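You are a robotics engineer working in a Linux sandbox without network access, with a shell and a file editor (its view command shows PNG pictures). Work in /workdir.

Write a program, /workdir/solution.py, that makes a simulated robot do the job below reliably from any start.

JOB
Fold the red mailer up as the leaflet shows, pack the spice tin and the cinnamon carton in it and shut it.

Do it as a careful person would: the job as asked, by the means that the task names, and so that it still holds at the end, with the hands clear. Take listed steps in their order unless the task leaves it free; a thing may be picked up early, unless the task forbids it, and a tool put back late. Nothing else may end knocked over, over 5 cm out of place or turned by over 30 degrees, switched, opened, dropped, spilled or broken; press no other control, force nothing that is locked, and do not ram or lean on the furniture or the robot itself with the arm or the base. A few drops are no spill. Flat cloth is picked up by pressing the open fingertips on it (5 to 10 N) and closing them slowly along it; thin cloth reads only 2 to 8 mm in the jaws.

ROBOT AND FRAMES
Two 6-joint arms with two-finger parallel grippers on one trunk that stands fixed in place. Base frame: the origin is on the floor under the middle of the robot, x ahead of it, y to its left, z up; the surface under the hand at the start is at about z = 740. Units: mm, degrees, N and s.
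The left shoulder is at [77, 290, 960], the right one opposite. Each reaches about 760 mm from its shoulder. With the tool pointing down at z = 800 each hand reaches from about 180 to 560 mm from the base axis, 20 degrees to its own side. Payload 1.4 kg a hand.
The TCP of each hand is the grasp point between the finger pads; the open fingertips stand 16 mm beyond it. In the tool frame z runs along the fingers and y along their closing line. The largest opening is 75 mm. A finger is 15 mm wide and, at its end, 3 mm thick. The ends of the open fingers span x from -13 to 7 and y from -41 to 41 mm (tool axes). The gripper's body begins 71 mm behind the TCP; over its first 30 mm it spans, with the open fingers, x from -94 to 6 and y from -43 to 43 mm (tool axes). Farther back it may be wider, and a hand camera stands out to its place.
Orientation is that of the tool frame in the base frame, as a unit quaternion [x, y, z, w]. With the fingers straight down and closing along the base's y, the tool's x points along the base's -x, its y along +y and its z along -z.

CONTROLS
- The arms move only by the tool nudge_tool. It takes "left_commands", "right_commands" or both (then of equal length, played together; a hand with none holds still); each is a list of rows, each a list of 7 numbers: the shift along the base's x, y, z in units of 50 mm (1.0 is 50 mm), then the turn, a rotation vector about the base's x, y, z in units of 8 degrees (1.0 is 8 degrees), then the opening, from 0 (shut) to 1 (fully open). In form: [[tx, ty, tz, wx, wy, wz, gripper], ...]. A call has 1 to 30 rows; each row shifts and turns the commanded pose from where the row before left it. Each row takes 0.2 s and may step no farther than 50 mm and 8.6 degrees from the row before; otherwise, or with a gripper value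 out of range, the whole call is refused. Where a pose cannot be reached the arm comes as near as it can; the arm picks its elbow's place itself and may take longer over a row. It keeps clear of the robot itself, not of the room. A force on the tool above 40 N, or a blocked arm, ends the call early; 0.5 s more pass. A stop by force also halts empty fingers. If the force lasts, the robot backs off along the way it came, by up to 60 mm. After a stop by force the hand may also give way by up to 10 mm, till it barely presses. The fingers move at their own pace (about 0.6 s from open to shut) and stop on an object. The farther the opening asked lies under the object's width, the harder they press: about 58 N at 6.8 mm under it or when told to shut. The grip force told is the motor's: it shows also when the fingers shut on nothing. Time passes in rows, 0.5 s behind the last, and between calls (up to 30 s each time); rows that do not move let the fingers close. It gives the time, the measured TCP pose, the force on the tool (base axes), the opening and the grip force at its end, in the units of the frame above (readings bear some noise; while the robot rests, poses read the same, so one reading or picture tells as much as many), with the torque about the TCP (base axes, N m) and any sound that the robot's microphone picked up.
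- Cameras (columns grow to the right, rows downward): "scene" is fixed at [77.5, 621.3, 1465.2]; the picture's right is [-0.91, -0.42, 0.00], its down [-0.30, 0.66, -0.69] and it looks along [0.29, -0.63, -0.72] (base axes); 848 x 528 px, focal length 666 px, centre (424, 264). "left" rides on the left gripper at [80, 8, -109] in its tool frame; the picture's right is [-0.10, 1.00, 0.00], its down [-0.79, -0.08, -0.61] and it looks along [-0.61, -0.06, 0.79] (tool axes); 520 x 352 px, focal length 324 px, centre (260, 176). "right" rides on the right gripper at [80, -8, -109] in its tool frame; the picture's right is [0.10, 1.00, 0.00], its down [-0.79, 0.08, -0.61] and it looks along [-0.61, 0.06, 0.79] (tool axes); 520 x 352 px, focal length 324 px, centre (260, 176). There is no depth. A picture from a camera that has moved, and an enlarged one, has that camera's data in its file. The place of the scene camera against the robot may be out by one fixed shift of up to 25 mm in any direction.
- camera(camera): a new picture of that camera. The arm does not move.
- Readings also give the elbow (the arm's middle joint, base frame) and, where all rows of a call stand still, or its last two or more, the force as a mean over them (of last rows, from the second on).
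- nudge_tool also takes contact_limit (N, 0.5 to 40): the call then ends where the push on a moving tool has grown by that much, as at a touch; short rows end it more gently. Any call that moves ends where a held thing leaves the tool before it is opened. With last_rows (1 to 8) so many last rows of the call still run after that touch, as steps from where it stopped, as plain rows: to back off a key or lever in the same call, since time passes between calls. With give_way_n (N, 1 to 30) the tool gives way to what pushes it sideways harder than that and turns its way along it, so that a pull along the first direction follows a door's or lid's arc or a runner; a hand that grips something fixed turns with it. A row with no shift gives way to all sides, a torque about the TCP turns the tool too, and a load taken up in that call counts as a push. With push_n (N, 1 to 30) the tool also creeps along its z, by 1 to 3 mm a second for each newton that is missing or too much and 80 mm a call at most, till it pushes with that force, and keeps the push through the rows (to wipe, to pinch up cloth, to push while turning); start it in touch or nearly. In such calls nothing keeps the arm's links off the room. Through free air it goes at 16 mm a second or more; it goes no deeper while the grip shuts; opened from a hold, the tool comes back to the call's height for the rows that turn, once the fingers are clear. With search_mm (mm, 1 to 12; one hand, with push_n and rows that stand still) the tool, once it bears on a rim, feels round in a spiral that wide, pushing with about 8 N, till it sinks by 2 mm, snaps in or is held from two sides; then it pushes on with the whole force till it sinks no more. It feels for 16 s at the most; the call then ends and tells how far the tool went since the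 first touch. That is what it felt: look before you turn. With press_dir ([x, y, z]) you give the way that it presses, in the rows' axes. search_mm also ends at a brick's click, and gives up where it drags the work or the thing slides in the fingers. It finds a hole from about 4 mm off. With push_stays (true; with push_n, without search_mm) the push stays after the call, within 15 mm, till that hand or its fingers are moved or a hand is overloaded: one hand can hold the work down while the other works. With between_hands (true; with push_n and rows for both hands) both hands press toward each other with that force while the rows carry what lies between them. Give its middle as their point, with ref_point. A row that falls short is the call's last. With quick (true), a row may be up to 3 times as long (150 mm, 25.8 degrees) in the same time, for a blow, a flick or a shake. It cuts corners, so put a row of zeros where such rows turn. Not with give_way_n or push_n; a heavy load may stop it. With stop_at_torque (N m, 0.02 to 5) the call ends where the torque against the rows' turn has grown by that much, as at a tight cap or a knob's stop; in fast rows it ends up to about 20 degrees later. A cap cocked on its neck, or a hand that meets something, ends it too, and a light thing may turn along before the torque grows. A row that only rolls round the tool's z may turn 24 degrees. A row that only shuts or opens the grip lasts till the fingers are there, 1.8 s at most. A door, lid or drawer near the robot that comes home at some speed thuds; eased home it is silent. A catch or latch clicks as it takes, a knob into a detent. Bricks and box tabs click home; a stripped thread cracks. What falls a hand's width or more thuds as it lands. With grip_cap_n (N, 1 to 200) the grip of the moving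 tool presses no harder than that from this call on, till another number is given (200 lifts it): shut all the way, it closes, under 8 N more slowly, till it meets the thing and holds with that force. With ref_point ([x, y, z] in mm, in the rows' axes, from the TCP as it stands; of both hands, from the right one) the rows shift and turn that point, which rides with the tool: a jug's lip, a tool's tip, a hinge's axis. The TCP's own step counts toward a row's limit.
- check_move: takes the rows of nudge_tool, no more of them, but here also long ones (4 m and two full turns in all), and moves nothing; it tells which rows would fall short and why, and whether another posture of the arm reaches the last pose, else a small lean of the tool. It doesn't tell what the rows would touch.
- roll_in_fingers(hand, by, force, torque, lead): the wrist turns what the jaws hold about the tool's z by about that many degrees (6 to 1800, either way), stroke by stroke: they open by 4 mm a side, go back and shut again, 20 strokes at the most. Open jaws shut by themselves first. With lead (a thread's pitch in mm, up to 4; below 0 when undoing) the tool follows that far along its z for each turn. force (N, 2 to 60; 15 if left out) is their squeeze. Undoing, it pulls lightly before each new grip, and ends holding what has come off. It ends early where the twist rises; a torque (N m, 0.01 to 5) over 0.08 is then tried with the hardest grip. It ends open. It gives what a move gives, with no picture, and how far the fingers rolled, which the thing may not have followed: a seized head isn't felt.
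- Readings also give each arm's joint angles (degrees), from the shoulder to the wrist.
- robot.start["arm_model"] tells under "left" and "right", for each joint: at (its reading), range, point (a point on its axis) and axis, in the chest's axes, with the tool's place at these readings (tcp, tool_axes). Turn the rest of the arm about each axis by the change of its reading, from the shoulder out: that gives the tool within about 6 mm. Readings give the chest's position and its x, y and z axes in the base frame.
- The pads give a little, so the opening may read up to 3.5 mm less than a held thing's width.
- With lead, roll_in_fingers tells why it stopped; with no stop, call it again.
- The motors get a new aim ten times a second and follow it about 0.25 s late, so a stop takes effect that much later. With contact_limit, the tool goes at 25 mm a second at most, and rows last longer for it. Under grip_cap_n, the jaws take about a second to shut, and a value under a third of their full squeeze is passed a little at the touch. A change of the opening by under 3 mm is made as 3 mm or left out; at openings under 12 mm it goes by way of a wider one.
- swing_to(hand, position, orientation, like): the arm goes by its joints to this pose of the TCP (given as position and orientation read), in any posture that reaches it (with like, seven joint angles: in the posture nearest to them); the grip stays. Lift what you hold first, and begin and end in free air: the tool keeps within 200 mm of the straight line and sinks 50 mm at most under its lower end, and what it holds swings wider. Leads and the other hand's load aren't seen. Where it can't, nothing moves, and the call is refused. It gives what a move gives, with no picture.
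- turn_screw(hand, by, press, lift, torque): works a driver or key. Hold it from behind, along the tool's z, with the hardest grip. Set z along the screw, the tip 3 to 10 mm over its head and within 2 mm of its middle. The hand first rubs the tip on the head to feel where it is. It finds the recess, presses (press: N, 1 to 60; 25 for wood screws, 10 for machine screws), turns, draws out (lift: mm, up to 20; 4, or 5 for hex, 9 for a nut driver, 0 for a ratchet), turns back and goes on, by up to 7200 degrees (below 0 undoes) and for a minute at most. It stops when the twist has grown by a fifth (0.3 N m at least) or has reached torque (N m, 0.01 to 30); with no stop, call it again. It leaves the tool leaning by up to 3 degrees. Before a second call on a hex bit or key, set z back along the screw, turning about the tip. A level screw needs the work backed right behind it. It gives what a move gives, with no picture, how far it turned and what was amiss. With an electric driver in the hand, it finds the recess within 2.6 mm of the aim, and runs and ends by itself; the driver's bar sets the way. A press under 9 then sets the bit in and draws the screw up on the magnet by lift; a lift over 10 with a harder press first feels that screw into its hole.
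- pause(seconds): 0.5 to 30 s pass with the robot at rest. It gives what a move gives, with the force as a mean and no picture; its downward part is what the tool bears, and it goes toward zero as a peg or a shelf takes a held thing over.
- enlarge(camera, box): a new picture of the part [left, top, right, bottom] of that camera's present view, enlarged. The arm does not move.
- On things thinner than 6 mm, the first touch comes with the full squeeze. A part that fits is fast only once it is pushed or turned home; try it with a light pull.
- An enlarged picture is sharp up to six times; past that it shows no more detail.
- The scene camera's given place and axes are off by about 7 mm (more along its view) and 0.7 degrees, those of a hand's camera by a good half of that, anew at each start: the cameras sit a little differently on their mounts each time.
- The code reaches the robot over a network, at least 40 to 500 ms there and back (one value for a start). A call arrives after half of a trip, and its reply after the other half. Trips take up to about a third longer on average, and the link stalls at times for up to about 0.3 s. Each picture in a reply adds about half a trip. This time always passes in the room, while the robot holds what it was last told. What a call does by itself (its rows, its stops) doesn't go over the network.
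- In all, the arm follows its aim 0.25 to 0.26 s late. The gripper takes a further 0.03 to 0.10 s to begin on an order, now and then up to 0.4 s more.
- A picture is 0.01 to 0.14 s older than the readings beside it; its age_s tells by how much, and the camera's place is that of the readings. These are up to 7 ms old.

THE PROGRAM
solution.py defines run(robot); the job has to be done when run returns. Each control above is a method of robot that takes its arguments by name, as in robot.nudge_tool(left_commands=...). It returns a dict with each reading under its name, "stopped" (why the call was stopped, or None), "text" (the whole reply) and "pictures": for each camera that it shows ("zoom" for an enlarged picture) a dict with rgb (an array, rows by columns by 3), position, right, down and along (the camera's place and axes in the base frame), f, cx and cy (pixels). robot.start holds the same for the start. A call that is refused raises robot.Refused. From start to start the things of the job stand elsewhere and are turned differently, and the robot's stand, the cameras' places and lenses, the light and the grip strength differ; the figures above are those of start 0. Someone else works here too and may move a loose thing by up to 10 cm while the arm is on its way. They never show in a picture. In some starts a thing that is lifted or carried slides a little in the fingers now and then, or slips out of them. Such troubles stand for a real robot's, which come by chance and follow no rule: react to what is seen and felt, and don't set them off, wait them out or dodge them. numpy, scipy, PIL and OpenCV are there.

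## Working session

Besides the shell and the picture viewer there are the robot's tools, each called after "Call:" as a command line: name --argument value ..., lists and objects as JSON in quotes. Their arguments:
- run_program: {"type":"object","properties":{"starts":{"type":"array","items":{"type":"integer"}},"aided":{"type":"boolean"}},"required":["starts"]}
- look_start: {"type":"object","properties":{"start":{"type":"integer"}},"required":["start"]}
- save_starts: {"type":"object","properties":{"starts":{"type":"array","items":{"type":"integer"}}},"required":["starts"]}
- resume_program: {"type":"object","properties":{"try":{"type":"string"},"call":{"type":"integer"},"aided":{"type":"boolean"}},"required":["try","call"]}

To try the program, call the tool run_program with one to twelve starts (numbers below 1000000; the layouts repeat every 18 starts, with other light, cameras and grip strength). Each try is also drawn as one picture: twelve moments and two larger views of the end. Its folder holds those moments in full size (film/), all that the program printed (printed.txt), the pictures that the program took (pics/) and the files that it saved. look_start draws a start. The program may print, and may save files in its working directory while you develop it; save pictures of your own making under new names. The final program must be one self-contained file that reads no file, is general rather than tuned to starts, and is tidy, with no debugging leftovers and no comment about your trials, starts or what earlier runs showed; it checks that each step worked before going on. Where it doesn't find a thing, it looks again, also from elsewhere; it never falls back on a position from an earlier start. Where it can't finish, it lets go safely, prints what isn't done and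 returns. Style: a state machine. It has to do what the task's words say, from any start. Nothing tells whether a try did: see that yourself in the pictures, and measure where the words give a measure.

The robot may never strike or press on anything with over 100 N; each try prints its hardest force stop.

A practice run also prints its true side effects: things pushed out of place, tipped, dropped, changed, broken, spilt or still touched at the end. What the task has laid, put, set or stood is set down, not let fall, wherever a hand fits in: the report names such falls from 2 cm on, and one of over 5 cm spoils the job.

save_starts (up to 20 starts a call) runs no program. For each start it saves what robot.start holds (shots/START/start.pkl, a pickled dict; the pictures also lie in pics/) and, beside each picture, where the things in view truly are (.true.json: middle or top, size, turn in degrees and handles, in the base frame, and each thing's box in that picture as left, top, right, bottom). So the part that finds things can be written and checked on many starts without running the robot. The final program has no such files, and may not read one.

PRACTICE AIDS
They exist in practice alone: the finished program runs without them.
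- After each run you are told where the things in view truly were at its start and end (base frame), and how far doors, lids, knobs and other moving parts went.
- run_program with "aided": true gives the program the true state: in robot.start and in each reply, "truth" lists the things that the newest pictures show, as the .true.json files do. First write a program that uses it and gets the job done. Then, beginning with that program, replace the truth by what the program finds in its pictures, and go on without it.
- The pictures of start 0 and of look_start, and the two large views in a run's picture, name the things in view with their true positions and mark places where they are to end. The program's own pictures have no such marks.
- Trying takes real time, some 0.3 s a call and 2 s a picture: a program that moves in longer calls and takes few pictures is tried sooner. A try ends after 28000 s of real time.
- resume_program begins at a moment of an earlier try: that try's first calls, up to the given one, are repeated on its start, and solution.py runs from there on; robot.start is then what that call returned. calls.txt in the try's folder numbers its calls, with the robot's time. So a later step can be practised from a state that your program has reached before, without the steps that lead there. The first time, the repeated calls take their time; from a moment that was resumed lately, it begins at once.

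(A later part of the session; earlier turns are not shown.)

```bash
cd /workdir; cat src/b_vision.py
```

```text
# ---------------------------------------------------------------- pictures

class View:
    """A picture with the pose of its camera, sorted into red card, bright background and dark robot."""

    def __init__(self, camera, picture):
        self.camera = camera
        self.rgb = np.asarray(picture["rgb"], np.float32)
        self.f, self.centre = picture["f"], vec(picture["cx"], picture["cy"])
        self.told = pose(picture["position"], frame(picture["along"], np.asarray(picture["right"], float)))
        self.pose = self.told
        self.smooth = cv2.GaussianBlur(self.rgb, (0, 0), 0.8)
        red = redness(self.smooth)
        bright = self.smooth[..., 1] > 0.45 * np.percentile(self.smooth[..., 1], 92)
        self.card = (red > 0.25).astype(np.float32) - ((red < 0.18) & bright)

    def pixel(self, points):
        local = (points - self.pose[:3, 3]) @ self.pose[:3, :3]
        return self.centre + self.f * local[..., :2] / np.maximum(local[..., 2:], 20)

    def on_level(self, pixels, z):
        rays = np.column_stack([(pixels - self.centre) / self.f, np.ones(len(pixels))]) @ self.pose[:3, :3].T
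        return self.pose[:3, 3] + rays * (z - self.pose[2, 3]) / np.minimum(rays[:, 2:], -1e-3)

    def pixel_rates(self, points, normals):
        """How fast each point's pixel moves along its normal under a twist of the point (shift, turn)."""
        local = (points - self.pose[:3, 3]) @ self.pose[:3, :3]
        depth = local[:, 2:]
        rate = self.f / depth * np.column_stack([normals, -(normals * local[:, :2] / depth).sum(1)])
        rate = rate @ self.pose[:3, :3].T
        return np.hstack([rate, np.cross(points, rate)])

    def silhouette(self, slabs, scale=1):
        mask = np.zeros((self.rgb.shape[0] * scale, self.rgb.shape[1] * scale), np.uint8)
        for solid in slabs:
            corners = np.clip(self.pixel(solid) * scale - 0.5, -9000, 9000)
            cv2.fillConvexPoly(mask, cv2.convexHull(np.round(corners.reshape(-1, 2) * 16).astype(np.int32)), 1, shift=4)
        return mask

    def covers(self, slabs, points):
        """Which points the slabs would hide or back, also beyond the picture's border."""
        wide = copy.copy(self)
        wide.f = self.f / 3
        return sample(wide.silhouette(slabs), wide.pixel(points[None]))[0] > 0


def redness(rgb):
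    return (rgb[..., 0] - rgb[..., 1]) / (rgb[..., 0] + rgb[..., 1] + 10)


def sample(image, pixels):
    pixels = (pixels - 0.5).astype(np.float32)
    return cv2.remap(image, pixels[..., 0], pixels[..., 1], cv2.INTER_LINEAR)


def folded_slabs(box, angles):
    return [apply(box @ T, SLABS[name]) for name, T in panel_poses(angles).items()]


def rim_samples(spacing=5.0):
    """Points along the panels' rims, in pairs on both faces, with the rim's direction and the panel's number."""
    rows = []
    for number, (_, _, _, outline) in enumerate(PANELS.values()):
        for a, b in zip(outline, np.roll(outline, -1, 0)):
            count = int(np.linalg.norm(b - a) / spacing)
            rows += [(*(a + (b - a) * (i + 0.5) / count), z, *unit(b - a), 0, number)
                     for i in range(count) for z in (0, CARD)]
    rows = np.array(rows)
    return rows[:, :3], rows[:, 3:6], rows[:, 6].astype(int)


def carried_by(name):
    return {name} | carried_by(PANELS[name][0]) if name else set()


RIM, RIM_DIRECTION, RIM_PANEL = rim_samples()
RIM_SENSE = np.sign([cv2.contourArea(np.float32(panel[3]), True) for panel in PANELS.values()])
RIM_TURNS_WITH = np.array([[crease in carried_by(name) for crease in CREASES] for name in PANELS])[RIM_PANEL]


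def outline_points(view, box, angles):
    """The rim points that lie on the mailer's silhouette: their numbers, places, pixels and outward normals."""
    poses = (box @ np.array([*map(panel_poses(angles).get, PANELS)]))[RIM_PANEL]
    points = np.einsum("nij,nj->ni", poses[:, :3, :3], RIM) + poses[:, :3, 3]
    pixels = view.pixel(points)
    along = view.pixel(points + np.einsum("nij,nj->ni", poses[:, :3, :3], RIM_DIRECTION)) - pixels
    normals = along[:, ::-1] * (1, -1) / (np.linalg.norm(along, axis=1)[:, None] + 1e-9)
    probes = pixels[:, None] + normals[:, None] * vec(-4, -2.5, -0.9, 0.9, 2.5, 4)[:, None]
    covered = sample(view.silhouette(folded_slabs(box, angles), 2), 2 * probes) > 0
    outward = covered[:, 1:3].all(1) & ~covered[:, 3:].any(1)
    inward = covered[:, 3:5].all(1) & ~covered[:, :3].any(1)
    normals[inward] *= -1
    outermost = ((pixels - pixels[np.arange(len(pixels)) ^ 1]) * normals).sum(1) >= 0
    in_picture = ((pixels > 5) & (pixels < vec(*view.rgb.shape[1::-1]) - 5)).all(1)
    numbers = np.flatnonzero((outward | inward) & outermost & in_picture)
    return numbers, points[numbers], pixels[numbers], normals[numbers]


def card_edges(view, pixels, normals, reach):
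    """How far along each normal, within its reach, red card gives way to the background; NaN where it doesn't."""
    steps = np.arange(-np.ceil(reach.max()) - 3, np.ceil(reach.max()) + 3.1, 0.5)
    colours = sample(view.rgb, pixels[:, None] + steps[:, None] * normals[:, None])
    green, red = colours[..., 1], redness(colours)
    valid = (red[:, :-12] > 0.22) & (red[:, 12:] < 0.1) & (green[:, 12:] > 1.5 * green[:, :-12] + 15)
    offset = steps[6:-6] / reach[:, None]
    strength = (green[:, 7:-5] - green[:, 5:-7]) * np.exp(-offset ** 2) * (valid & (abs(offset) <= 1))
    rows, window = np.arange(len(pixels))[:, None], strength.argmax(1)[:, None] + np.arange(2, 11)
    weight = np.maximum(green[rows, window + 1] - green[rows, window - 1], 0) ** 2 + 1e-6
    return np.where(strength.max(1) > 2, (weight * steps[window]).sum(1) / weight.sum(1), np.nan)


def fingertip_pixel(view, expected):
    """The apex of the dark fingertip near the expected pixel, or None."""
    corner = np.round(expected - (24, 22)).astype(int)
    patch = cv2.resize(view.rgb[corner[1]:corner[1] + 44, corner[0]:corner[0] + 48, 0], None, fx=4, fy=4)
    dark, light = np.percentile(patch[-24:], 3), np.percentile(patch[:100], 25)
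    count, labels = cv2.connectedComponents((patch < (dark + light) / 2).astype(np.uint8))
    if light < 1.6 * dark + 10 or count < 2:
        return None
    ys, xs = np.nonzero(labels == np.bincount(labels[-1], minlength=count)[1:].argmax() + 1)
    top = ys < ys.min() + 12
    if ys.min() == 0 or not 170 < top.sum() < 380:
        return None
    return corner + (vec(xs[top].mean(), ys[top].mean()) + 0.5) / 4


# ---------------------------------------------------------------- what the robot believes

def turn_twists(points, axes):
    axes = np.radians(axes)
    return np.hstack([np.cross(points, axes), axes])


def frame_twists(T):
    axes = T[:3, :3].T
    return np.vstack([np.hstack([axes, 0 * axes]), turn_twists(T[:3, 3], axes)])


class Belief:
    """One Kalman filter for the joints' offsets, the cameras' mounts, the mailer's pose and its crease angles."""

    JOINTS = {"left": slice(0, 6), "right": slice(6, 12)}
    MOUNT = {"left": slice(12, 18), "right": slice(18, 24), "scene": slice(24, 30)}
    JITTER, BOX, ANGLES = slice(30, 36), slice(36, 42), slice(42, 58)
    APEX = vec(3.4, 39.0, 15.2)

    def __init__(self, told_mounts):
        self.told_mount = told_mounts
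        self.state = np.zeros(58)
        self.cov = np.diag(np.r_[[0.5, 0.8, 1, 1.3, 1.4, 2.2] * 2, [3, 3, 3, 0.3, 0.3, 0.3] * 2,
                                 [13, 13, 13, 0.6, 0.6, 0.6], [0.1] * 28] ** 2)

    def reset(self, where, values, spread):
        where = np.atleast_1d(np.arange(len(self.state))[where])
        self.state[where] = values
        self.cov[where], self.cov[:, where] = 0, 0
        self.cov[where, where] = np.square(spread)

    @property
    def place(self):
        """The mailer's x, y and heading."""
        return self.state[self.BOX][[0, 1, 5]]

    @property
    def box(self):
        x, y, z, roll, pitch, heading = self.state[self.BOX]
        return pose((x, y, TABLE + z), rot(Z, heading) @ rot((roll, pitch, 0), 1.0))

    @property
    def angles(self):
        return dict(zip(CREASES, self.state[self.ANGLES]))

    def expect_place(self, place, shift, turn, tilt=0.1):
        self.reset(self.BOX, (*place[:2], 0, 0, 0, place[2]), (shift, shift, 0.1 + tilt, tilt, tilt, turn))

    def expect_angle(self, name, angle, spread):
        self.reset(self.ANGLES.start + CREASES.index(name), angle, spread)

    def true_tool(self, hand, read):
        """Where the tool truly is when the motors read this pose."""
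        _, points, axes, _ = arm_posture(hand, read)
        weight = (axes * np.cross(apply(read, (-40, 0, -110)) - points, -Z)).sum(1)
        sag = vec(0, 0.0009, 0.0018, 0.009, 0, 0) * weight + vec(0, 0, 0, 0, 0.35, 0.3) * np.tanh(weight / 11)
        for point, axis, offset in reversed(list(zip(points, axes, self.state[self.JOINTS[hand]] + sag))):
            read = about(point, axis, offset) @ read
        return read

    def reading_for(self, hand, wanted):
        read = wanted
        for _ in range(2):
            read = wanted @ inv(self.true_tool(hand, read)) @ read
        return read

    def aim_view(self, view):
        """Sets the view's camera pose, and gives the twist of the picture's content for each part of the state."""
        twists = np.zeros((len(self.state), 6))
        view.pose = view.told
        if view.camera in HANDS:
            read = view.told @ inv(self.told_mount[view.camera])
            view.pose = self.true_tool(view.camera, read) @ self.told_mount[view.camera]
            twists[self.JOINTS[view.camera]] = -turn_twists(*arm_posture(view.camera, read)[1:3])
        view.pose = view.pose @ twist(self.state[self.MOUNT[view.camera]]) @ twist(self.state[self.JITTER])
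        twists[self.MOUNT[view.camera]] = twists[self.JITTER] = -frame_twists(view.pose)
        return twists

    def sight_fingertips(self, view):
        """The open fingertips show how a hand's camera sits on its mount."""
        mount = self.MOUNT[view.camera]
        for side in (1, -1):
            tip = np.tile(self.APEX * (1, side, 1), (2, 1))
            view.pose = self.told_mount[view.camera] @ twist(self.state[mount])
            expected = view.pixel(tip[0])
            seen = fingertip_pixel(view, expected)
            if seen is None:
                continue
            rates = np.zeros((2, len(self.state)))
            rates[:, mount] = -view.pixel_rates(tip, np.eye(2)) @ frame_twists(view.pose).T
            spread = rates @ self.cov @ rates.T + 0.6 ** 2 * np.eye(2)
            if (seen - expected) @ np.linalg.solve(spread, seen - expected) < 16:
                gain = self.cov @ rates.T @ np.linalg.inv(spread)
                self.state = self.state + gain @ (seen - expected)
                self.cov = self.cov - gain @ rates @ self.cov

    def fit(self, view, guess=None):
        """Fits the mailer's silhouette to the picture. Gives the share of its edges found, and their number."""
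        jitter = 0.1 if view.camera == "scene" else 1.0
        self.reset(self.JITTER, 0, jitter * vec(0.9, 0.9, 0.9, 0.2, 0.2, 0.2))
        prior, prior_weight, cov = self.state.copy(), np.linalg.inv(self.cov), self.cov
        if guess is not None:
            self.state[self.BOX][[0, 1, 5]] = guess
        for limit in (30, 24, 18, 11, 7, 4, 3, 3):
            twists, box, poses = self.aim_view(view), self.box, panel_poses(self.angles)
            twists[self.BOX] = frame_twists(box)
            twists[self.BOX][:3, :3] = np.eye(3)
            creases = [(box @ poses[name], name) for name in CREASES]
            twists[self.ANGLES] = turn_twists([apply(T, PANELS[name][1]) for T, name in creases],
                                              [T[:3, :3] @ CREASE_AXIS[name] for T, name in creases])
            numbers, points, pixels, normals = outline_points(view, box, self.angles)
            if len(numbers) < 12:
                self.state = prior
                return 0.0, 0
            rates = view.pixel_rates(points, normals) @ twists.T
            rates[:, self.ANGLES] *= RIM_TURNS_WITH[numbers]
            reach = np.clip(3 * np.sqrt(((rates @ self.cov) * rates).sum(1)), 3, limit)
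            miss = card_edges(view, pixels, normals, reach)
            found = ~np.isnan(miss)
            rates, miss, scale = rates[found], miss[found], reach[found] / 4
            step = np.zeros(len(prior))
            for _ in range(4):
                weight = 0.4 / (scale ** 2 + (miss - rates @ step) ** 2)
                cov = np.linalg.inv(prior_weight + rates.T @ (rates * weight[:, None]))
                step = cov @ (rates.T @ (weight * miss) - prior_weight @ (self.state - prior))
            self.state = self.state + step
        self.cov = cov
        self.aim_view(view)
        in_sight = (sample(view.card, pixels[:, None] + normals[:, None] * vec(-4, 4)[:, None]) != 0).all(1)
        close = int((abs(miss) < 1.5).sum())
        return close / max(in_sight.sum(), close, 1), close

    def agreement(self, views, angles):
        """Red pixels less background pixels that the mailer would cover if it were folded by these angles."""
        return sum(float((view.card * view.silhouette(folded_slabs(self.box, angles))).sum()) for view in views)

    def scan_angle(self, views, name, candidates):
        """Takes the crease's angle that explains the pictures best."""
        scores = np.array([self.agreement(views, {**self.angles, name: angle}) for angle in candidates])
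        near_best = np.asarray(candidates)[scores > scores.max() - 40]
        self.expect_angle(name, near_best[abs(near_best - self.angles[name]).argmin()], 3 + np.ptp(near_best) / 3)

    def search_place(self, views, middle, shift, turn):
        """The place, within this shift and turn of the middle, where the mailer as folded explains the pictures best."""
        poses = np.array([*map(panel_poses(self.angles).get, PANELS)])[RIM_PANEL[::10]]
        outward = np.cross(RIM_DIRECTION[::10], Z) * RIM_SENSE[RIM_PANEL[::10], None]
        inner, outer = (np.einsum("nij,nj->ni", poses[:, :3, :3], RIM[::10] + margin * outward) + poses[:, :3, 3]
                        for margin in (-7, 9))
        maps = [cv2.GaussianBlur(view.card, (0, 0), 1.5) for view in views]
        for view in views:
            self.aim_view(view)
        for step, step_turn in ((14, 6), (4, 2)):
            offsets = np.arange(-shift, shift + 1, step)
            spots = np.array([(middle[0] + a, middle[1] + b, TABLE) for a in offsets for b in offsets])
            best = (-np.inf, middle)
            for heading in middle[2] + np.arange(-turn, turn + 1, step_turn):
                box, score = pose((*middle[:2], TABLE), rot(Z, heading)), 0
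                for view, image in zip(views, maps):
                    free = ~view.covers(folded_slabs(box, self.angles), apply(box, outer))
                    for points, sign in ((inner, 1), (outer[free], -1)):
                        seen = sign * sample(image, view.pixel(spots[:, None] + points @ box[:3, :3].T))
                        score = score + np.minimum(seen, 0.3 * seen).sum(1)
                best = max(best, (score.max(), (*spots[score.argmax(), :2], heading)))
            middle, shift, turn = best[1], 16, 6
        return vec(*middle)
```

```bash
cd /workdir; cat src/c_motion.py
```

```text
# ---------------------------------------------------------------- moving the arms

class Snag(Exception):
    """A step did not go as planned."""


STIFFNESS = vec(80, 80, 80, 20, 15, 10)
FRICTION = vec(0.12, 0.5, 0.4, 0.2, 0.28, 0.2)
OPEN, SHUT = 75.0, 0.0
TIP = vec(2, 0, 16)


class Path:
    """Rows for one hand: the true pose wanted, the opening, and the force that the fingertips are to exert."""

    def __init__(self, hand, last, rows=()):
        self.hand, self.last, self.rows = hand, last, list(rows)

    def to(self, *poses, step=42, turn=7.5, grip=None, push=(0, 0, 0)):
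        for goal in poses:
            start, opening, force = self.last
            count = int(np.ceil(max(np.linalg.norm(goal[:3, 3] - start[:3, 3]) / step,
                                    np.linalg.norm(turn_between(start, goal)) / turn,
                                    np.linalg.norm(force - push) / 4, 1)))
            self.rows += [(blend(start, goal, share), opening if grip is None else grip, force + share * (push - force))
                          for share in np.arange(1, count + 1) / count]
            self.last = self.rows[-1]
        return self

    def stay(self, seconds, grip=None):
        self.last = (self.last[0], self.last[1] if grip is None else grip, self.last[2])
        self.rows += [self.last] * int(round(seconds / 0.2))
        return self


class Rig:
    """The two arms and their cameras, driven in true poses."""

    def __init__(self, robot):
        self.robot, self.reading = robot, dict(robot.start)
        self.belief = Belief({hand: inv(self.read(hand)) @ self.view(hand).told for hand in HANDS})
        self.aim, self.row, self.sense, self.clicks = {}, {}, {}, 0
        for hand in HANDS:
            self.restart(hand, self.width(hand))

    def restart(self, hand, opening):
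        self.aim[hand], self.sense[hand] = self.read(hand), np.zeros(6)
        self.row[hand] = (self.tool(hand), opening, np.zeros(3))

    def call(self, control, **arguments):
        reply = getattr(self.robot, control)(**arguments)
        self.clicks += str(reply.get("heard")).count("click")
        self.reading.update(reply)
        return reply

    def read(self, hand):
        return pose(self.reading[hand + "_position"], Rotation.from_quat(self.reading[hand + "_orientation"]).as_matrix())

    def tool(self, hand):
        return self.belief.true_tool(hand, self.read(hand))

    def width(self, hand):
        return self.reading[hand + "_gripper_width"]

    def lag(self, hand):
        """From where the fingertips are to where they should be."""
        return apply(self.row[hand][0], TIP) - apply(self.tool(hand), TIP)

    def view(self, camera):
        return View(camera, self.reading["pictures"][camera])

    def look(self, camera):
        self.call("camera", camera=camera)
        view = self.view(camera)
        self.belief.aim_view(view)
        return view

    def path(self, hand):
        return Path(hand, self.row[hand])

    def aims(self, hand, rows):
        """The motors' aims for these rows: offset so that the soft joints overcome their friction and exert the force."""
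        aims, sense = [], self.sense[hand]
        before = arm_posture(hand, self.belief.reading_for(hand, self.row[hand][0]))[3]
        for goal, _, force in rows:
            aim = self.belief.reading_for(hand, goal)
            _, points, axes, angles = arm_posture(hand, aim)
            sense, before = np.clip(sense + (angles - before) / 0.35, -1, 1), angles
            torques = (axes * np.cross(apply(aim, TIP) - points, force)).sum(1) / 1000
            for point, axis, offset in reversed(list(zip(points, axes, np.degrees(torques / STIFFNESS) + FRICTION * sense))):
                aim = about(point, axis, offset) @ aim
            if arm_posture(hand, aim)[0] < -1:
                raise Snag(f"the {hand} hand cannot reach {np.round(goal[:3, 3])}")
            aims.append(aim)
        return aims, sense

    def run(self, *paths, carrying=False, **options):
        """Plays the paths together. Card that springs out of the jaws is no reason to stop; a lost load is."""
        length = max(len(path.rows) for path in paths)
        rows = {path.hand: path.rows + [path.last] * (length - len(path.rows)) for path in paths}
        commands, numbers = self.commands(rows)
        for first in range(0, len(numbers), 30):
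            reply = self.call("nudge_tool", **{hand + "_commands": commands[hand][first:first + 30] for hand in rows}, **options)
            trouble = reply["stopped"] or next((str(reply[key]) for key in reply if "out of reach" in key), None)
            if not trouble:
                continue
            row = re.search(r"row (\d+)", trouble)
            number = numbers[min(first + (int(row[1]) - 1 if row else 0), len(numbers) - 1)]
            for hand in rows:
                self.restart(hand, rows[hand][number][1])
            if carrying or "held thing" not in trouble:
                raise Snag(f"a move ended early: {trouble}")
            return self.run(*[Path(hand, rows[hand][-1], rows[hand][number:]) for hand in rows], **options)

    def commands(self, rows):
        """The rows of nudge_tool for each hand, and for each of them the number of the path's row that it belongs to."""
        plans = {hand: self.aims(hand, rows[hand]) for hand in rows}
        commands, numbers = {hand: [] for hand in rows}, []
        for number, aims in enumerate(zip(*[plan[0] for plan in plans.values()])):
            steps = {hand: (aim[:3, 3] - self.aim[hand][:3, 3], turn_between(self.aim[hand], aim)) for hand, aim in zip(rows, aims)}
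            parts = 1 + int(max(max(np.linalg.norm(shift) / 49.5, np.linalg.norm(turn) / 8.5) for shift, turn in steps.values()))
            for hand, (shift, turn) in steps.items():
                commands[hand] += [np.r_[shift / 50 / parts, turn / 8 / parts, rows[hand][number][1] / OPEN].tolist()] * parts
            numbers += [number] * parts
            self.aim.update(zip(rows, aims))
        for hand in rows:
            self.row[hand], self.sense[hand] = rows[hand][-1], plans[hand][1]
        return commands, numbers

    def try_run(self, *paths, **options):
        """Plays the paths, and tells whether they ran to their end."""
        try:
            self.run(*paths, **options)
        except Snag:
            return False
        return True

    def wait(self, seconds):
        self.call("pause", seconds=seconds)
```

```bash
cd /workdir; cat src/e_job.py
```

```text
# ---------------------------------------------------------------- hand poses in the mailer's frame
# Poses are written for the left hand; `Job.at` mirrors them for the right.

HOLD = 4
FLIP = np.diag([1.0, -1, 1, 1])


def flat_hand(lean, swing=0.0, forward=0.0):
    """Fingers closing along v and camera to the front; tipped to the front, leant out, then swung round to the front."""
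    return rot(Z, swing) @ rot(X, -lean) @ rot(Y, -forward) @ DOWN


def edge_hand(lean, forward=0.0):
    """Fingers closing along u and camera to the side; leant out to the side, then to the front."""
    return rot(Y, -forward) @ rot(X, -lean) @ frame(-Z, Y)


def tip_at(point, rotation, tip=TIP):
    return pose(np.asarray(point, float) - rotation @ tip, rotation)


def finger(rotation, direction, opening=OPEN):
    """The tip, in the tool's frame, of the finger that lies farther in this direction."""
    return TIP + np.sign(rotation[:, 1] @ direction) * opening / 2 * Y


def standing(u, v, rotation):
    """The pose with the fingertips' lower corner on the card."""
    return tip_at((u, v, CARD), rotation, vec(0.5 - 5.5 * np.sign(rotation[2, 0]), 0, TIP[2]))


def front_hold(angle, radius):
    """The pose that pinches the front wall, standing at this angle, with the fingertips this far from its crease."""
    return about(vec(-HALF_DEPTH, 0, CARD / 2), Y, angle - 90) @ tip_at((-HALF_DEPTH, 58, radius), edge_hand(30))


def raised(T, height):
    return pose(height * Z) @ T


def down(newtons):
    return -newtons * Z


# ---------------------------------------------------------------- the job

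class Job:
    def __init__(self, robot):
        self.rig = Rig(robot)

    @property
    def belief(self):
        return self.rig.belief

    def at(self, hand, T):
        return self.belief.box @ (T if hand == "left" else FLIP @ T @ FLIP)

    def towards(self, hand, direction):
        return self.belief.box[:3, :3] @ (vec(1, SIGN[hand], 1) * direction)

    def room(self, hand, poses):
        return min(room(hand, self.at(hand, T)) for T in poses)

    def easiest(self, hand, options, poses):
        """The first option whose poses are within easy reach, or else the one that comes nearest to that."""
        return max(options, key=lambda option: min(self.room(hand, poses(option)), 10))

    def unturned(self, hand):
        """The turn that takes most of the mailer's heading out of a hand's pose."""
        return rot(Z, -0.6 * SIGN[hand] * self.belief.place[2])

    def go(self, hand, *poses, **options):
        return self.rig.path(hand).to(*[self.at(hand, T) for T in poses], **options)

    def press(self, hand, T, newtons, grip=SHUT):
        """The path that comes down gently on the card at T and presses on it."""
        return (self.go(hand, raised(T, 70), grip=grip).to(self.at(hand, raised(T, 12)))
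                .to(self.at(hand, raised(T, -2)), step=5).to(self.at(hand, T), push=down(newtons)))

    def rise(self, hand, height):
        path = self.rig.path(hand)
        return path.to(path.last[0]).to(raised(path.last[0], height))

    def lookout(self, hand):
        return tip_at((0, 215, 160), self.unturned(hand) @ edge_hand(4))

    def inspect(self, hands=HANDS, shift=6, **expected):
        """Looks at the mailer and measures its place and the creases named, each given as (expected, least, most)."""
        belief, ranges = self.belief, {name.replace("_", " "): angles for name, angles in expected.items()}
        for name, (angle, _, _) in ranges.items():
            belief.expect_angle(name, angle, 5)
        views = [self.rig.look(hand) for hand in hands]
        belief.expect_place(belief.place, shift, shift / 3)
        for _ in range(2):
            if shift > 8:
                belief.expect_place(belief.search_place(views, belief.place, 42, 18), 6, 2)
            for name, (_, least, most) in ranges.items():
                belief.scan_angle(views, name, np.arange(least, most + 1, 4.0))
        return [belief.fit(view) for view in views]

    def look_over(self, **options):
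        self.rig.run(*[self.go(hand, self.lookout(hand), grip=SHUT) for hand in HANDS])
        return self.inspect(**options)

    def prise(self, hand, flap, edge, outward, camera_side, tip_back, most):
        """One open finger pins the card, the other pinches a flat flap's edge and rocks it up; it stays a little raised."""
        rig, gap = self.rig, 6
        upright = rot(np.cross(Z, camera_side), tip_back) @ frame(-Z, camera_side)
        pin, bite = edge + (gap - OPEN) * outward + CARD * Z, OPEN - gap

        def rocked(angle, opening=OPEN):
            return tip_at(pin, rot(np.cross(outward, Z), angle) @ upright, finger(upright, -outward, opening) + 4 * X)

        most = next((a for a in range(most, 16, -4) if self.room(hand, [rocked(a)]) > 5), 16)
        rig.run(self.go(hand, raised(rocked(0), 100), raised(rocked(0), 60), grip=OPEN))
        self.inspect([hand], 8)
        for attempt in range(5):
            rig.run(self.go(hand, raised(rocked(-2), 12), step=25))
            trim = pose(rig.lag(hand) * (1, 1, 0))
            for level, angle in ((-2.2 - 0.8 * (attempt % 2), 20), (-1.0, most)):
                def pinching(tilt, opening):
                    return trim @ self.at(hand, rocked(tilt, opening))

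                path = rig.path(hand).to(pinching(level, OPEN), step=5, push=rig.row[hand][2])
                path.to(path.last[0], push=down(12)).to(pinching(level, bite), push=down(12), grip=bite - 3).stay(0.8)
                path.to(pinching(0.5, bite), push=down(12), grip=bite - 22, turn=1.5)
                path.to(pinching(angle, bite - angle / 8), push=down(12)).stay(0.2)
                rig.try_run(path, grip_cap_n=7)
                rig.try_run(rig.path(hand).stay(0.4, grip=OPEN).to(pinching(angle / 2, OPEN), push=down(6)))
            rig.run(self.rise(hand, 15).to(self.at(hand, raised(rocked(0), 60))), grip_cap_n=200)
            self.inspect([hand], 4, **{flap: (9, 0, 60)})
            if self.belief.angles[flap] > 7:
                return
        raise Snag(f"the {flap} does not come off the table")

    # ------------------------------------------------------------ states

    def survey(self):
        rig, belief = self.rig, self.belief
        rig.run(*[rig.path(hand).to(pose((340, SIGN[hand] * 140, 1000), DOWN), grip=OPEN) for hand in HANDS])
        views = [rig.look(hand) for hand in HANDS] + [rig.look("scene")]
        for view in views[:2]:
            belief.sight_fingertips(view)
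        belief.expect_place(belief.search_place(views, (380, 0, 0), 224, 54), 40, 10)
        for view in views:
            belief.fit(view, belief.search_place([view], belief.place, 42, 6))
        nearest = min(solid[..., 0].min() for solid in folded_slabs(belief.box, {}))
        self.bench = vec(max(385, nearest + 130), 0, 0)
        return "prise_wing"

    def draw_near(self):
        """Both hands press lightly on the floor and draw the blank toward the robot."""
        spot, pull = standing(-5, 68, edge_hand(33)), pose(-50 * X)
        self.rig.run(*[self.press(hand, spot, 6).to(pull @ self.at(hand, spot), step=6, push=down(6) - 3 * X).stay(0.2)
                       .to(pull @ self.at(hand, raised(spot, 60))) for hand in HANDS])
        self.belief.expect_place(self.belief.place - (35, 0, 0), 20, 5)
        self.look_over(shift=20)
        return "prise_wing"

    def prise_wing(self):
        hand = min(HANDS, key=lambda side: np.linalg.norm(self.at(side, pose((190, 143, 0)))[:2, 3] - (77, SIGN[side] * 290)))
        back = next((b for b in (5, 12, 20) if self.room(hand, [tip_at((190, 110, 12), flat_hand(-a, 0, b)) for a in (0, 22)]) > 5), None)
        if back is None:
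            return "draw_near"
        self.worker = hand
        self.rig.run(*[self.go(side, tip_at((-10, 130, 150), self.unturned(side) @ edge_hand(15))) for side in HANDS])
        self.prise(hand, hand + " wing", vec(190, 143.3, 0), Y, -X, back, 40)
        return "raise_back"

    def raise_back(self):
        """The lower open finger slides under the raised wing and swings the lid and the back wall up."""
        rig, hand, holder = self.rig, self.worker, OTHER[self.worker]
        fan = next((f for f in (0, 10, 20, 30, 40) if self.room(hand, [tip_at((195, 100, 32), flat_hand(54, 0, f))]) > 12), 48)

        def scoop(angle, v, z=0):
            rotation = rot(Y, -0.35 * angle) @ flat_hand(54, 0, fan * (1 - angle / 130))
            return tip_at((HALF_DEPTH + 133 * cos(angle), v, z + 133 * sin(angle)), rotation, finger(rotation, -Z))

        rig.run(self.go(hand, scoop(0, 156, 70), scoop(0, 156, 15), grip=OPEN),
                self.press(holder, standing(-25, 55, self.unturned(holder) @ edge_hand(28)), 14))
        rig.run(self.go(hand, scoop(0, 154, 3), step=5).to(self.at(hand, scoop(0, 130, 3)), self.at(hand, scoop(0, 102, 6)), step=8))
        rig.run(self.go(hand, scoop(8, 96), scoop(18, 90), scoop(30, 85), step=12))
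        rig.run(self.go(hand, *[scoop(a, 85) for a in (45, 60, 72, 84, 94)], step=30).stay(1.5))
        rig.run(self.go(hand, *[scoop(a, 85) for a in (76, 56, 36)], scoop(36, 170)))
        rig.run(self.rise(holder, 60), self.go(hand, tip_at((90, 190, 150), flat_hand(40, 20))))
        self.look_over(shift=12, back=(45, 0, 72), lid=(5, -8, 32), **{hand + " wing": (20, 0, 60)})
        return "stand_back"

    def bend_back(self, newtons):
        """A fingertip behind the lid bends the back wall over the floor, then presses on the wall itself with this force."""
        rig, hand, holder = self.rig, self.worker, OTHER[self.worker]
        first = self.belief.angles["back"] - 18

        def behind(angle, v=65, radius=None, swings=None):
            swing = np.interp(angle, (first, 135), swings or (first_swing, last_swing))
            radius = radius or np.interp(angle, (30, 70, 100, 135), (110, 125, 125, 90))
            return tip_at((HALF_DEPTH + radius * cos(angle), v, radius * sin(angle)), flat_hand(50, swing))

        first_swing = self.easiest(hand, (0, 15, 30, 45), lambda s: [behind(first, v, None, (s, s)) for v in (65, 175)])
        last_swing = self.easiest(hand, (0, -15, -30, -45), lambda s: [behind(150, 65, None, (s, s))])
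        stand = self.easiest(holder, [standing(-8, 188, rot(Z, s) @ edge_hand(38)) for s in (0, 10, -10, 20, -20, 30, -30)],
                             lambda T: [T, raised(T, 70)])
        rig.run(self.go(hand, tip_at((50, 190, 140), flat_hand(30, first_swing)), behind(first, 175), grip=SHUT),
                self.press(holder, stand, 22, grip=OPEN))
        path = self.go(hand, *[behind(a) for a in np.linspace(first, 135, 7)], step=30)
        if newtons:
            path.to(self.at(hand, behind(130, radius=46)), step=10).stay(0.4)
            path.to(self.at(hand, behind(143, radius=52)), push=self.towards(hand, newtons * vec(-sin(147), 0, cos(147))))
        rig.run(path)
        rig.wait(6 if newtons else 1)
        rig.run(self.go(hand, *[behind(a) for a in (120, 105, 85, 64)], behind(64, 180)))
        rig.run(self.rise(holder, 60), self.go(hand, tip_at((60, 210, 130), flat_hand(40, first_swing))))
        self.look_over(shift=12, back=(85 if newtons else 70, 0, 100), lid=(5, -8, 32), **{hand + " wing": (25, 0, 60)},
                       **{side + " back ear": (-8, -40, 8) for side in HANDS if newtons})

    def stand_back(self):
        self.bend_back(0)
        return "centre"

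    def crease_back(self):
        """The side walls only roll over the back ears if the back wall stands all but upright by itself."""
        self.bend_back(21)
        return "lean_back"

    def lean_back(self):
        """An open finger eases the lid back, out of the way of the work on the front wall."""
        rig, hand, holder = self.rig, self.worker, OTHER[self.worker]
        u = apply(panel_poses(self.belief.angles)[hand + " wing"], (188, SIGN[hand] * 135, 0))[0]

        def round_wing(middle, v):
            return tip_at((middle, v, 120), edge_hand(55, 8))

        rig.run(self.go(hand, round_wing(u - 30, 190), round_wing(u - 5, 165), grip=OPEN),
                self.press(holder, standing(-20, 188, edge_hand(38)), 10, grip=OPEN))
        rig.run(self.go(hand, round_wing(u - 5, 112), round_wing(126, 112), step=20).stay(0.4)
                .to(self.at(hand, round_wing(95, 112)), self.at(hand, round_wing(85, 175)), self.at(hand, raised(round_wing(20, 190), 30))),
                rig.path(holder))
        rig.run(self.rise(holder, 60))
        self.look_over(back=(74, 56, 100), **{hand + " wing": (15, -8, 60)})
        return "raise_front"

    def centre(self):
        """Carries the mailer by a wing to where both hands can work on it."""
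        rig, hand, belief = self.rig, self.worker, self.belief
        angles = {**belief.angles, "left wing": min(belief.angles[hand + " wing"], 20)}
        wing = panel_poses(angles)["left wing"]
        hold = wing @ tip_at((188, 108, CARD / 2), rot(Y, 90) @ edge_hand(50))
        outside = hold @ pose(-60 * Z)
        rig.run(self.go(hand, pose((-50, 30, 0)) @ outside, outside, grip=OPEN),
                self.go(OTHER[hand], tip_at((-50, 200, 170), self.unturned(OTHER[hand]) @ edge_hand(10))))
        rig.run(self.go(hand, hold, step=25).stay(1.0, grip=SHUT))
        start = self.at(hand, raised(hold, 18))
        belief.expect_place(self.bench, 20, 8)
        rig.run(rig.path(hand).to(start, step=10).to(self.at(hand, raised(hold, 18)), step=15, turn=3).stay(0.4),
                rig.path(OTHER[hand]).stay(0.2).to(self.at(OTHER[hand], tip_at((-50, 200, 170), edge_hand(10))), step=15, turn=3))
        rig.run(self.go(hand, hold, step=6).stay(0.4))
        rig.run(rig.path(hand).stay(0.6, grip=OPEN).to(self.at(hand, outside), self.at(hand, pose((-60, 30, 0)) @ outside)))
        self.look_over(shift=20, back=(belief.angles["back"], 60, 92), lid=(belief.angles["lid"], -8, 32), **{hand + " wing": (20, 0, 60)})
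        return "crease_back"

    def raise_front(self):
        rig, hand, holder = self.rig, "left", "right"
        rig.run(self.press(holder, standing(-15, 58, edge_hand(40)), 24))
        self.prise(hand, "front", vec(-124, 60, 0), -X, Y, 20, 28)
        rotation = self.easiest(hand, [edge_hand(25, forward) for forward in (42, 36, 30)],
                                lambda R: [tip_at((-134, 58, 5), R, finger(R, -X))])

        def behind(angle, radius):
            return tip_at((-HALF_DEPTH - radius * cos(angle), 58, radius * sin(angle)), rotation, finger(rotation, -X))

        path = self.go(hand, raised(behind(4, 74), 50), raised(behind(4, 74), 10)).to(self.at(hand, behind(4, 72)), step=5)
        path.to(self.at(hand, behind(5, 56)), step=8)
        for angle in (18, 35, 52, 70):
            path.to(self.at(hand, behind(angle, 53)), step=6, push=self.towards(hand, 6 * vec(sin(angle + 5), 0, cos(angle + 5))))
        rig.run(path.stay(2))
        rig.run(self.go(hand, behind(45, 55), front_hold(55, 26), grip=62, step=15))
        rig.run(self.rise(holder, 90))
        rig.run(self.go(hand, front_hold(55, 26), push=down(4)).stay(1.0, grip=SHUT))
        rig.run(self.go(hand, *[front_hold(a, 26) for a in (75, 92, 104)], push=down(5)), self.go(holder, raised(front_hold(92, 26), 70) @ pose(-60 * Z), self.lookout(holder)))
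        rig.wait(3)
        rig.run(self.go(hand, front_hold(92, 26), push=down(5)).to(self.at(hand, front_hold(92, 26)), push=down(18)))
        self.belief.expect_angle("front", 90, 0.3)
        self.inspect([holder], 8, back=(72, 56, 96))
        return "right_ears"

    def hold_front(self, hand):
        """Pinches the front wall upright and presses the mailer down on the table."""
        rig, hold = self.rig, front_hold(92, 26)
        rig.run(self.go(hand, raised(hold, 80), grip=40).to(self.at(hand, hold), step=25).stay(1.0, grip=SHUT)
                .to(self.at(hand, hold), push=down(18)))

    def release_front(self, hand):
        path = self.rig.path(hand)
        self.rig.run(path.to(path.last[0]).stay(0.6, grip=40).to(raised(path.last[0], 80)))

    def fold_ears(self, hand):
        """A fingertip bends both ears of one side well past square, and then sets the back wall up again."""
        rig = self.rig
        for wall, end in (("front", -1), ("back", 1)):
            hinge = vec(end * (HALF_DEPTH + 28 * cos(90 if wall == "front" else 70)), 95, 28)

            def behind(angle, radius=38, gap=5):
                swing = np.interp(angle, (10, 120), (10, 42) if wall == "back" else (0, 18))
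                return tip_at(hinge + radius * vec(-end * sin(angle), cos(angle), 0) + gap * vec(end * cos(angle), sin(angle), 0),
                              flat_hand(57, swing))

            start = behind(0, 38, 36 if wall == "front" else 46)
            rig.run(self.go(hand, pose((0, 60, 30)) @ start, grip=SHUT).to(self.at(hand, start), step=30)
                    .to(*[self.at(hand, behind(a)) for a in (15, 45, 75, 100, 122, 145)], step=16)
                    .to(self.at(hand, behind(145)), push=self.towards(hand, -3 * vec(end * cos(145), sin(145), 0))))
            rig.wait(HOLD)
            rig.run(self.go(hand, behind(115), behind(85), behind(65, 42, 20), tip_at((end * 10, 185, 50), flat_hand(57, 10))))
            self.belief.expect_angle(f"{hand} {wall} ear", 85, 8)
        rig.run(self.go(hand, self.lookout(hand)))
        self.inspect([hand], back=(72, 56, 96), **{f"{hand} {wall} ear": (85, 0, 110) for wall in ("front", "back")})

    def prop_back(self, hand):
        def behind(u, v=85):
            return tip_at((u, v, 34), flat_hand(67, 2))

        self.rig.run(self.go(hand, raised(behind(90, 215), 50), behind(112, 175), behind(112), grip=SHUT)
                     .to(self.at(hand, behind(62)), step=12, push=self.towards(hand, -6 * X)).stay(1.0)
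                     .to(self.at(hand, behind(95)), self.at(hand, behind(95, 185)), self.at(hand, raised(behind(30, 205), 40))))

    def right_ears(self):
        self.fold_ears("right")
        return "left_ears"

    def left_ears(self):
        self.hold_front("right")
        self.release_front("left")
        self.fold_ears("left")
        return "left_wall"

    def roll_wall(self, hand):
        """Swings a side flap up and rolls it over the ears with one finger while the other keeps the outer wall upright."""
        rig, holder, u = self.rig, OTHER[hand], -22
        held = rig.row[holder][0]
        tilted = about(self.at(holder, pose((0, HALF_WIDTH, 0)))[:3, 3], SIGN[hand] * self.belief.box[:3, 0], 10) @ held

        def jaws(v, z, lean, opening):
            rotation = flat_hand(lean, 0, np.interp(lean, (0, 50), (20, 16)))
            return self.at(hand, tip_at((u, v, z), rotation, finger(rotation, -Y, opening)))

        def pushing(newtons, angle):
            return self.towards(hand, newtons * vec(0, -sin(angle), cos(angle)))

        rig.run(rig.path(holder).to(held, push=down(3)).to(tilted, turn=3, push=down(3)),
                rig.path(hand).to(jaws(246, 110, 45, 0), jaws(246, 30, 45, 0), grip=SHUT).to(jaws(244, 12, 45, 0), step=10))
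        rig.run(rig.path(hand).to(jaws(203, 12, 48, 0), step=12))
        rig.run(rig.path(holder).to(held, turn=3, push=down(3)).to(held, push=down(18)))
        path = rig.path(hand)
        for angle, opening in ((15, 0), (30, 0), (45, 0), (62, 58), (78, 58), (92, 58)):
            path.to(jaws(HALF_WIDTH + 105 * cos(angle), 105 * sin(angle), 50, opening), step=12, grip=opening, push=pushing(2.5, angle))
            if angle in (45, 92):
                rig.run(path)
                path = rig.path(hand)
        for roll, lean, opening, newtons in ((22, 56, 58, 4), (45, 56, 59, 5), (68, 46, 59, 5), (90, 32, 57, 4), (106, 25, 53, 4),
                                             (122, 17, 46, 4), (137, 9, 38, 3), (152, 2, 29, 2), (163, 2, 20, 0), (172, 5, 13, 0)):
            v, z = vec(95, 66) + 44 * vec(-sin(roll), cos(roll)) + 4 * vec(cos(roll), sin(roll))
            path.to(jaws(v, z, lean, opening), step=6, turn=4, grip=opening, push=pushing(newtons, 90 + min(roll, 90)))
            if roll in (45, 90, 122, 152):
                rig.run(path)
                path = rig.path(hand)
        rig.run(path.to(jaws(90, 25, 7, 9), turn=3, grip=SHUT).stay(1.2))
        if rig.width(hand) > 13:
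            rig.run(rig.path(hand).to(jaws(90, 27, 13, 9), turn=3).stay(0.8))
        clicks = rig.clicks
        rig.run(rig.path(hand).to(jaws(91, 26, 0, 9), turn=3, push=down(12)), grip_cap_n=32)
        for lean in (-7, -14, -20):
            rig.run(rig.path(hand).to(jaws(91, 26, lean, 9 - 0.4 * lean), turn=3, push=down(12)).stay(0.4))
        rig.run(rig.path(hand).to(jaws(91, 28, -8, 12), turn=3).stay(0.6, grip=36).to(jaws(78, 110, 0, 36), step=30), grip_cap_n=200)
        for name in ("outer", "top", "inner"):
            self.belief.expect_angle(f"{hand} {name}", 90, 0.3)
        for wall in ("front", "back"):
            self.belief.expect_angle(f"{hand} {wall} ear", 90, 0.3)

    def left_wall(self):
        self.prop_back("left")
        self.roll_wall("left")
        return "right_wall"

    def right_wall(self):
        self.hold_front("left")
        self.release_front("right")
        self.roll_wall("right")
        self.release_front("left")
        self.look_over(back=(85, 68, 96))
        return None

    def step(self, state):
        return getattr(self, state)()

    def work(self, state="survey"):
        while state:
            state = self.step(state)
```

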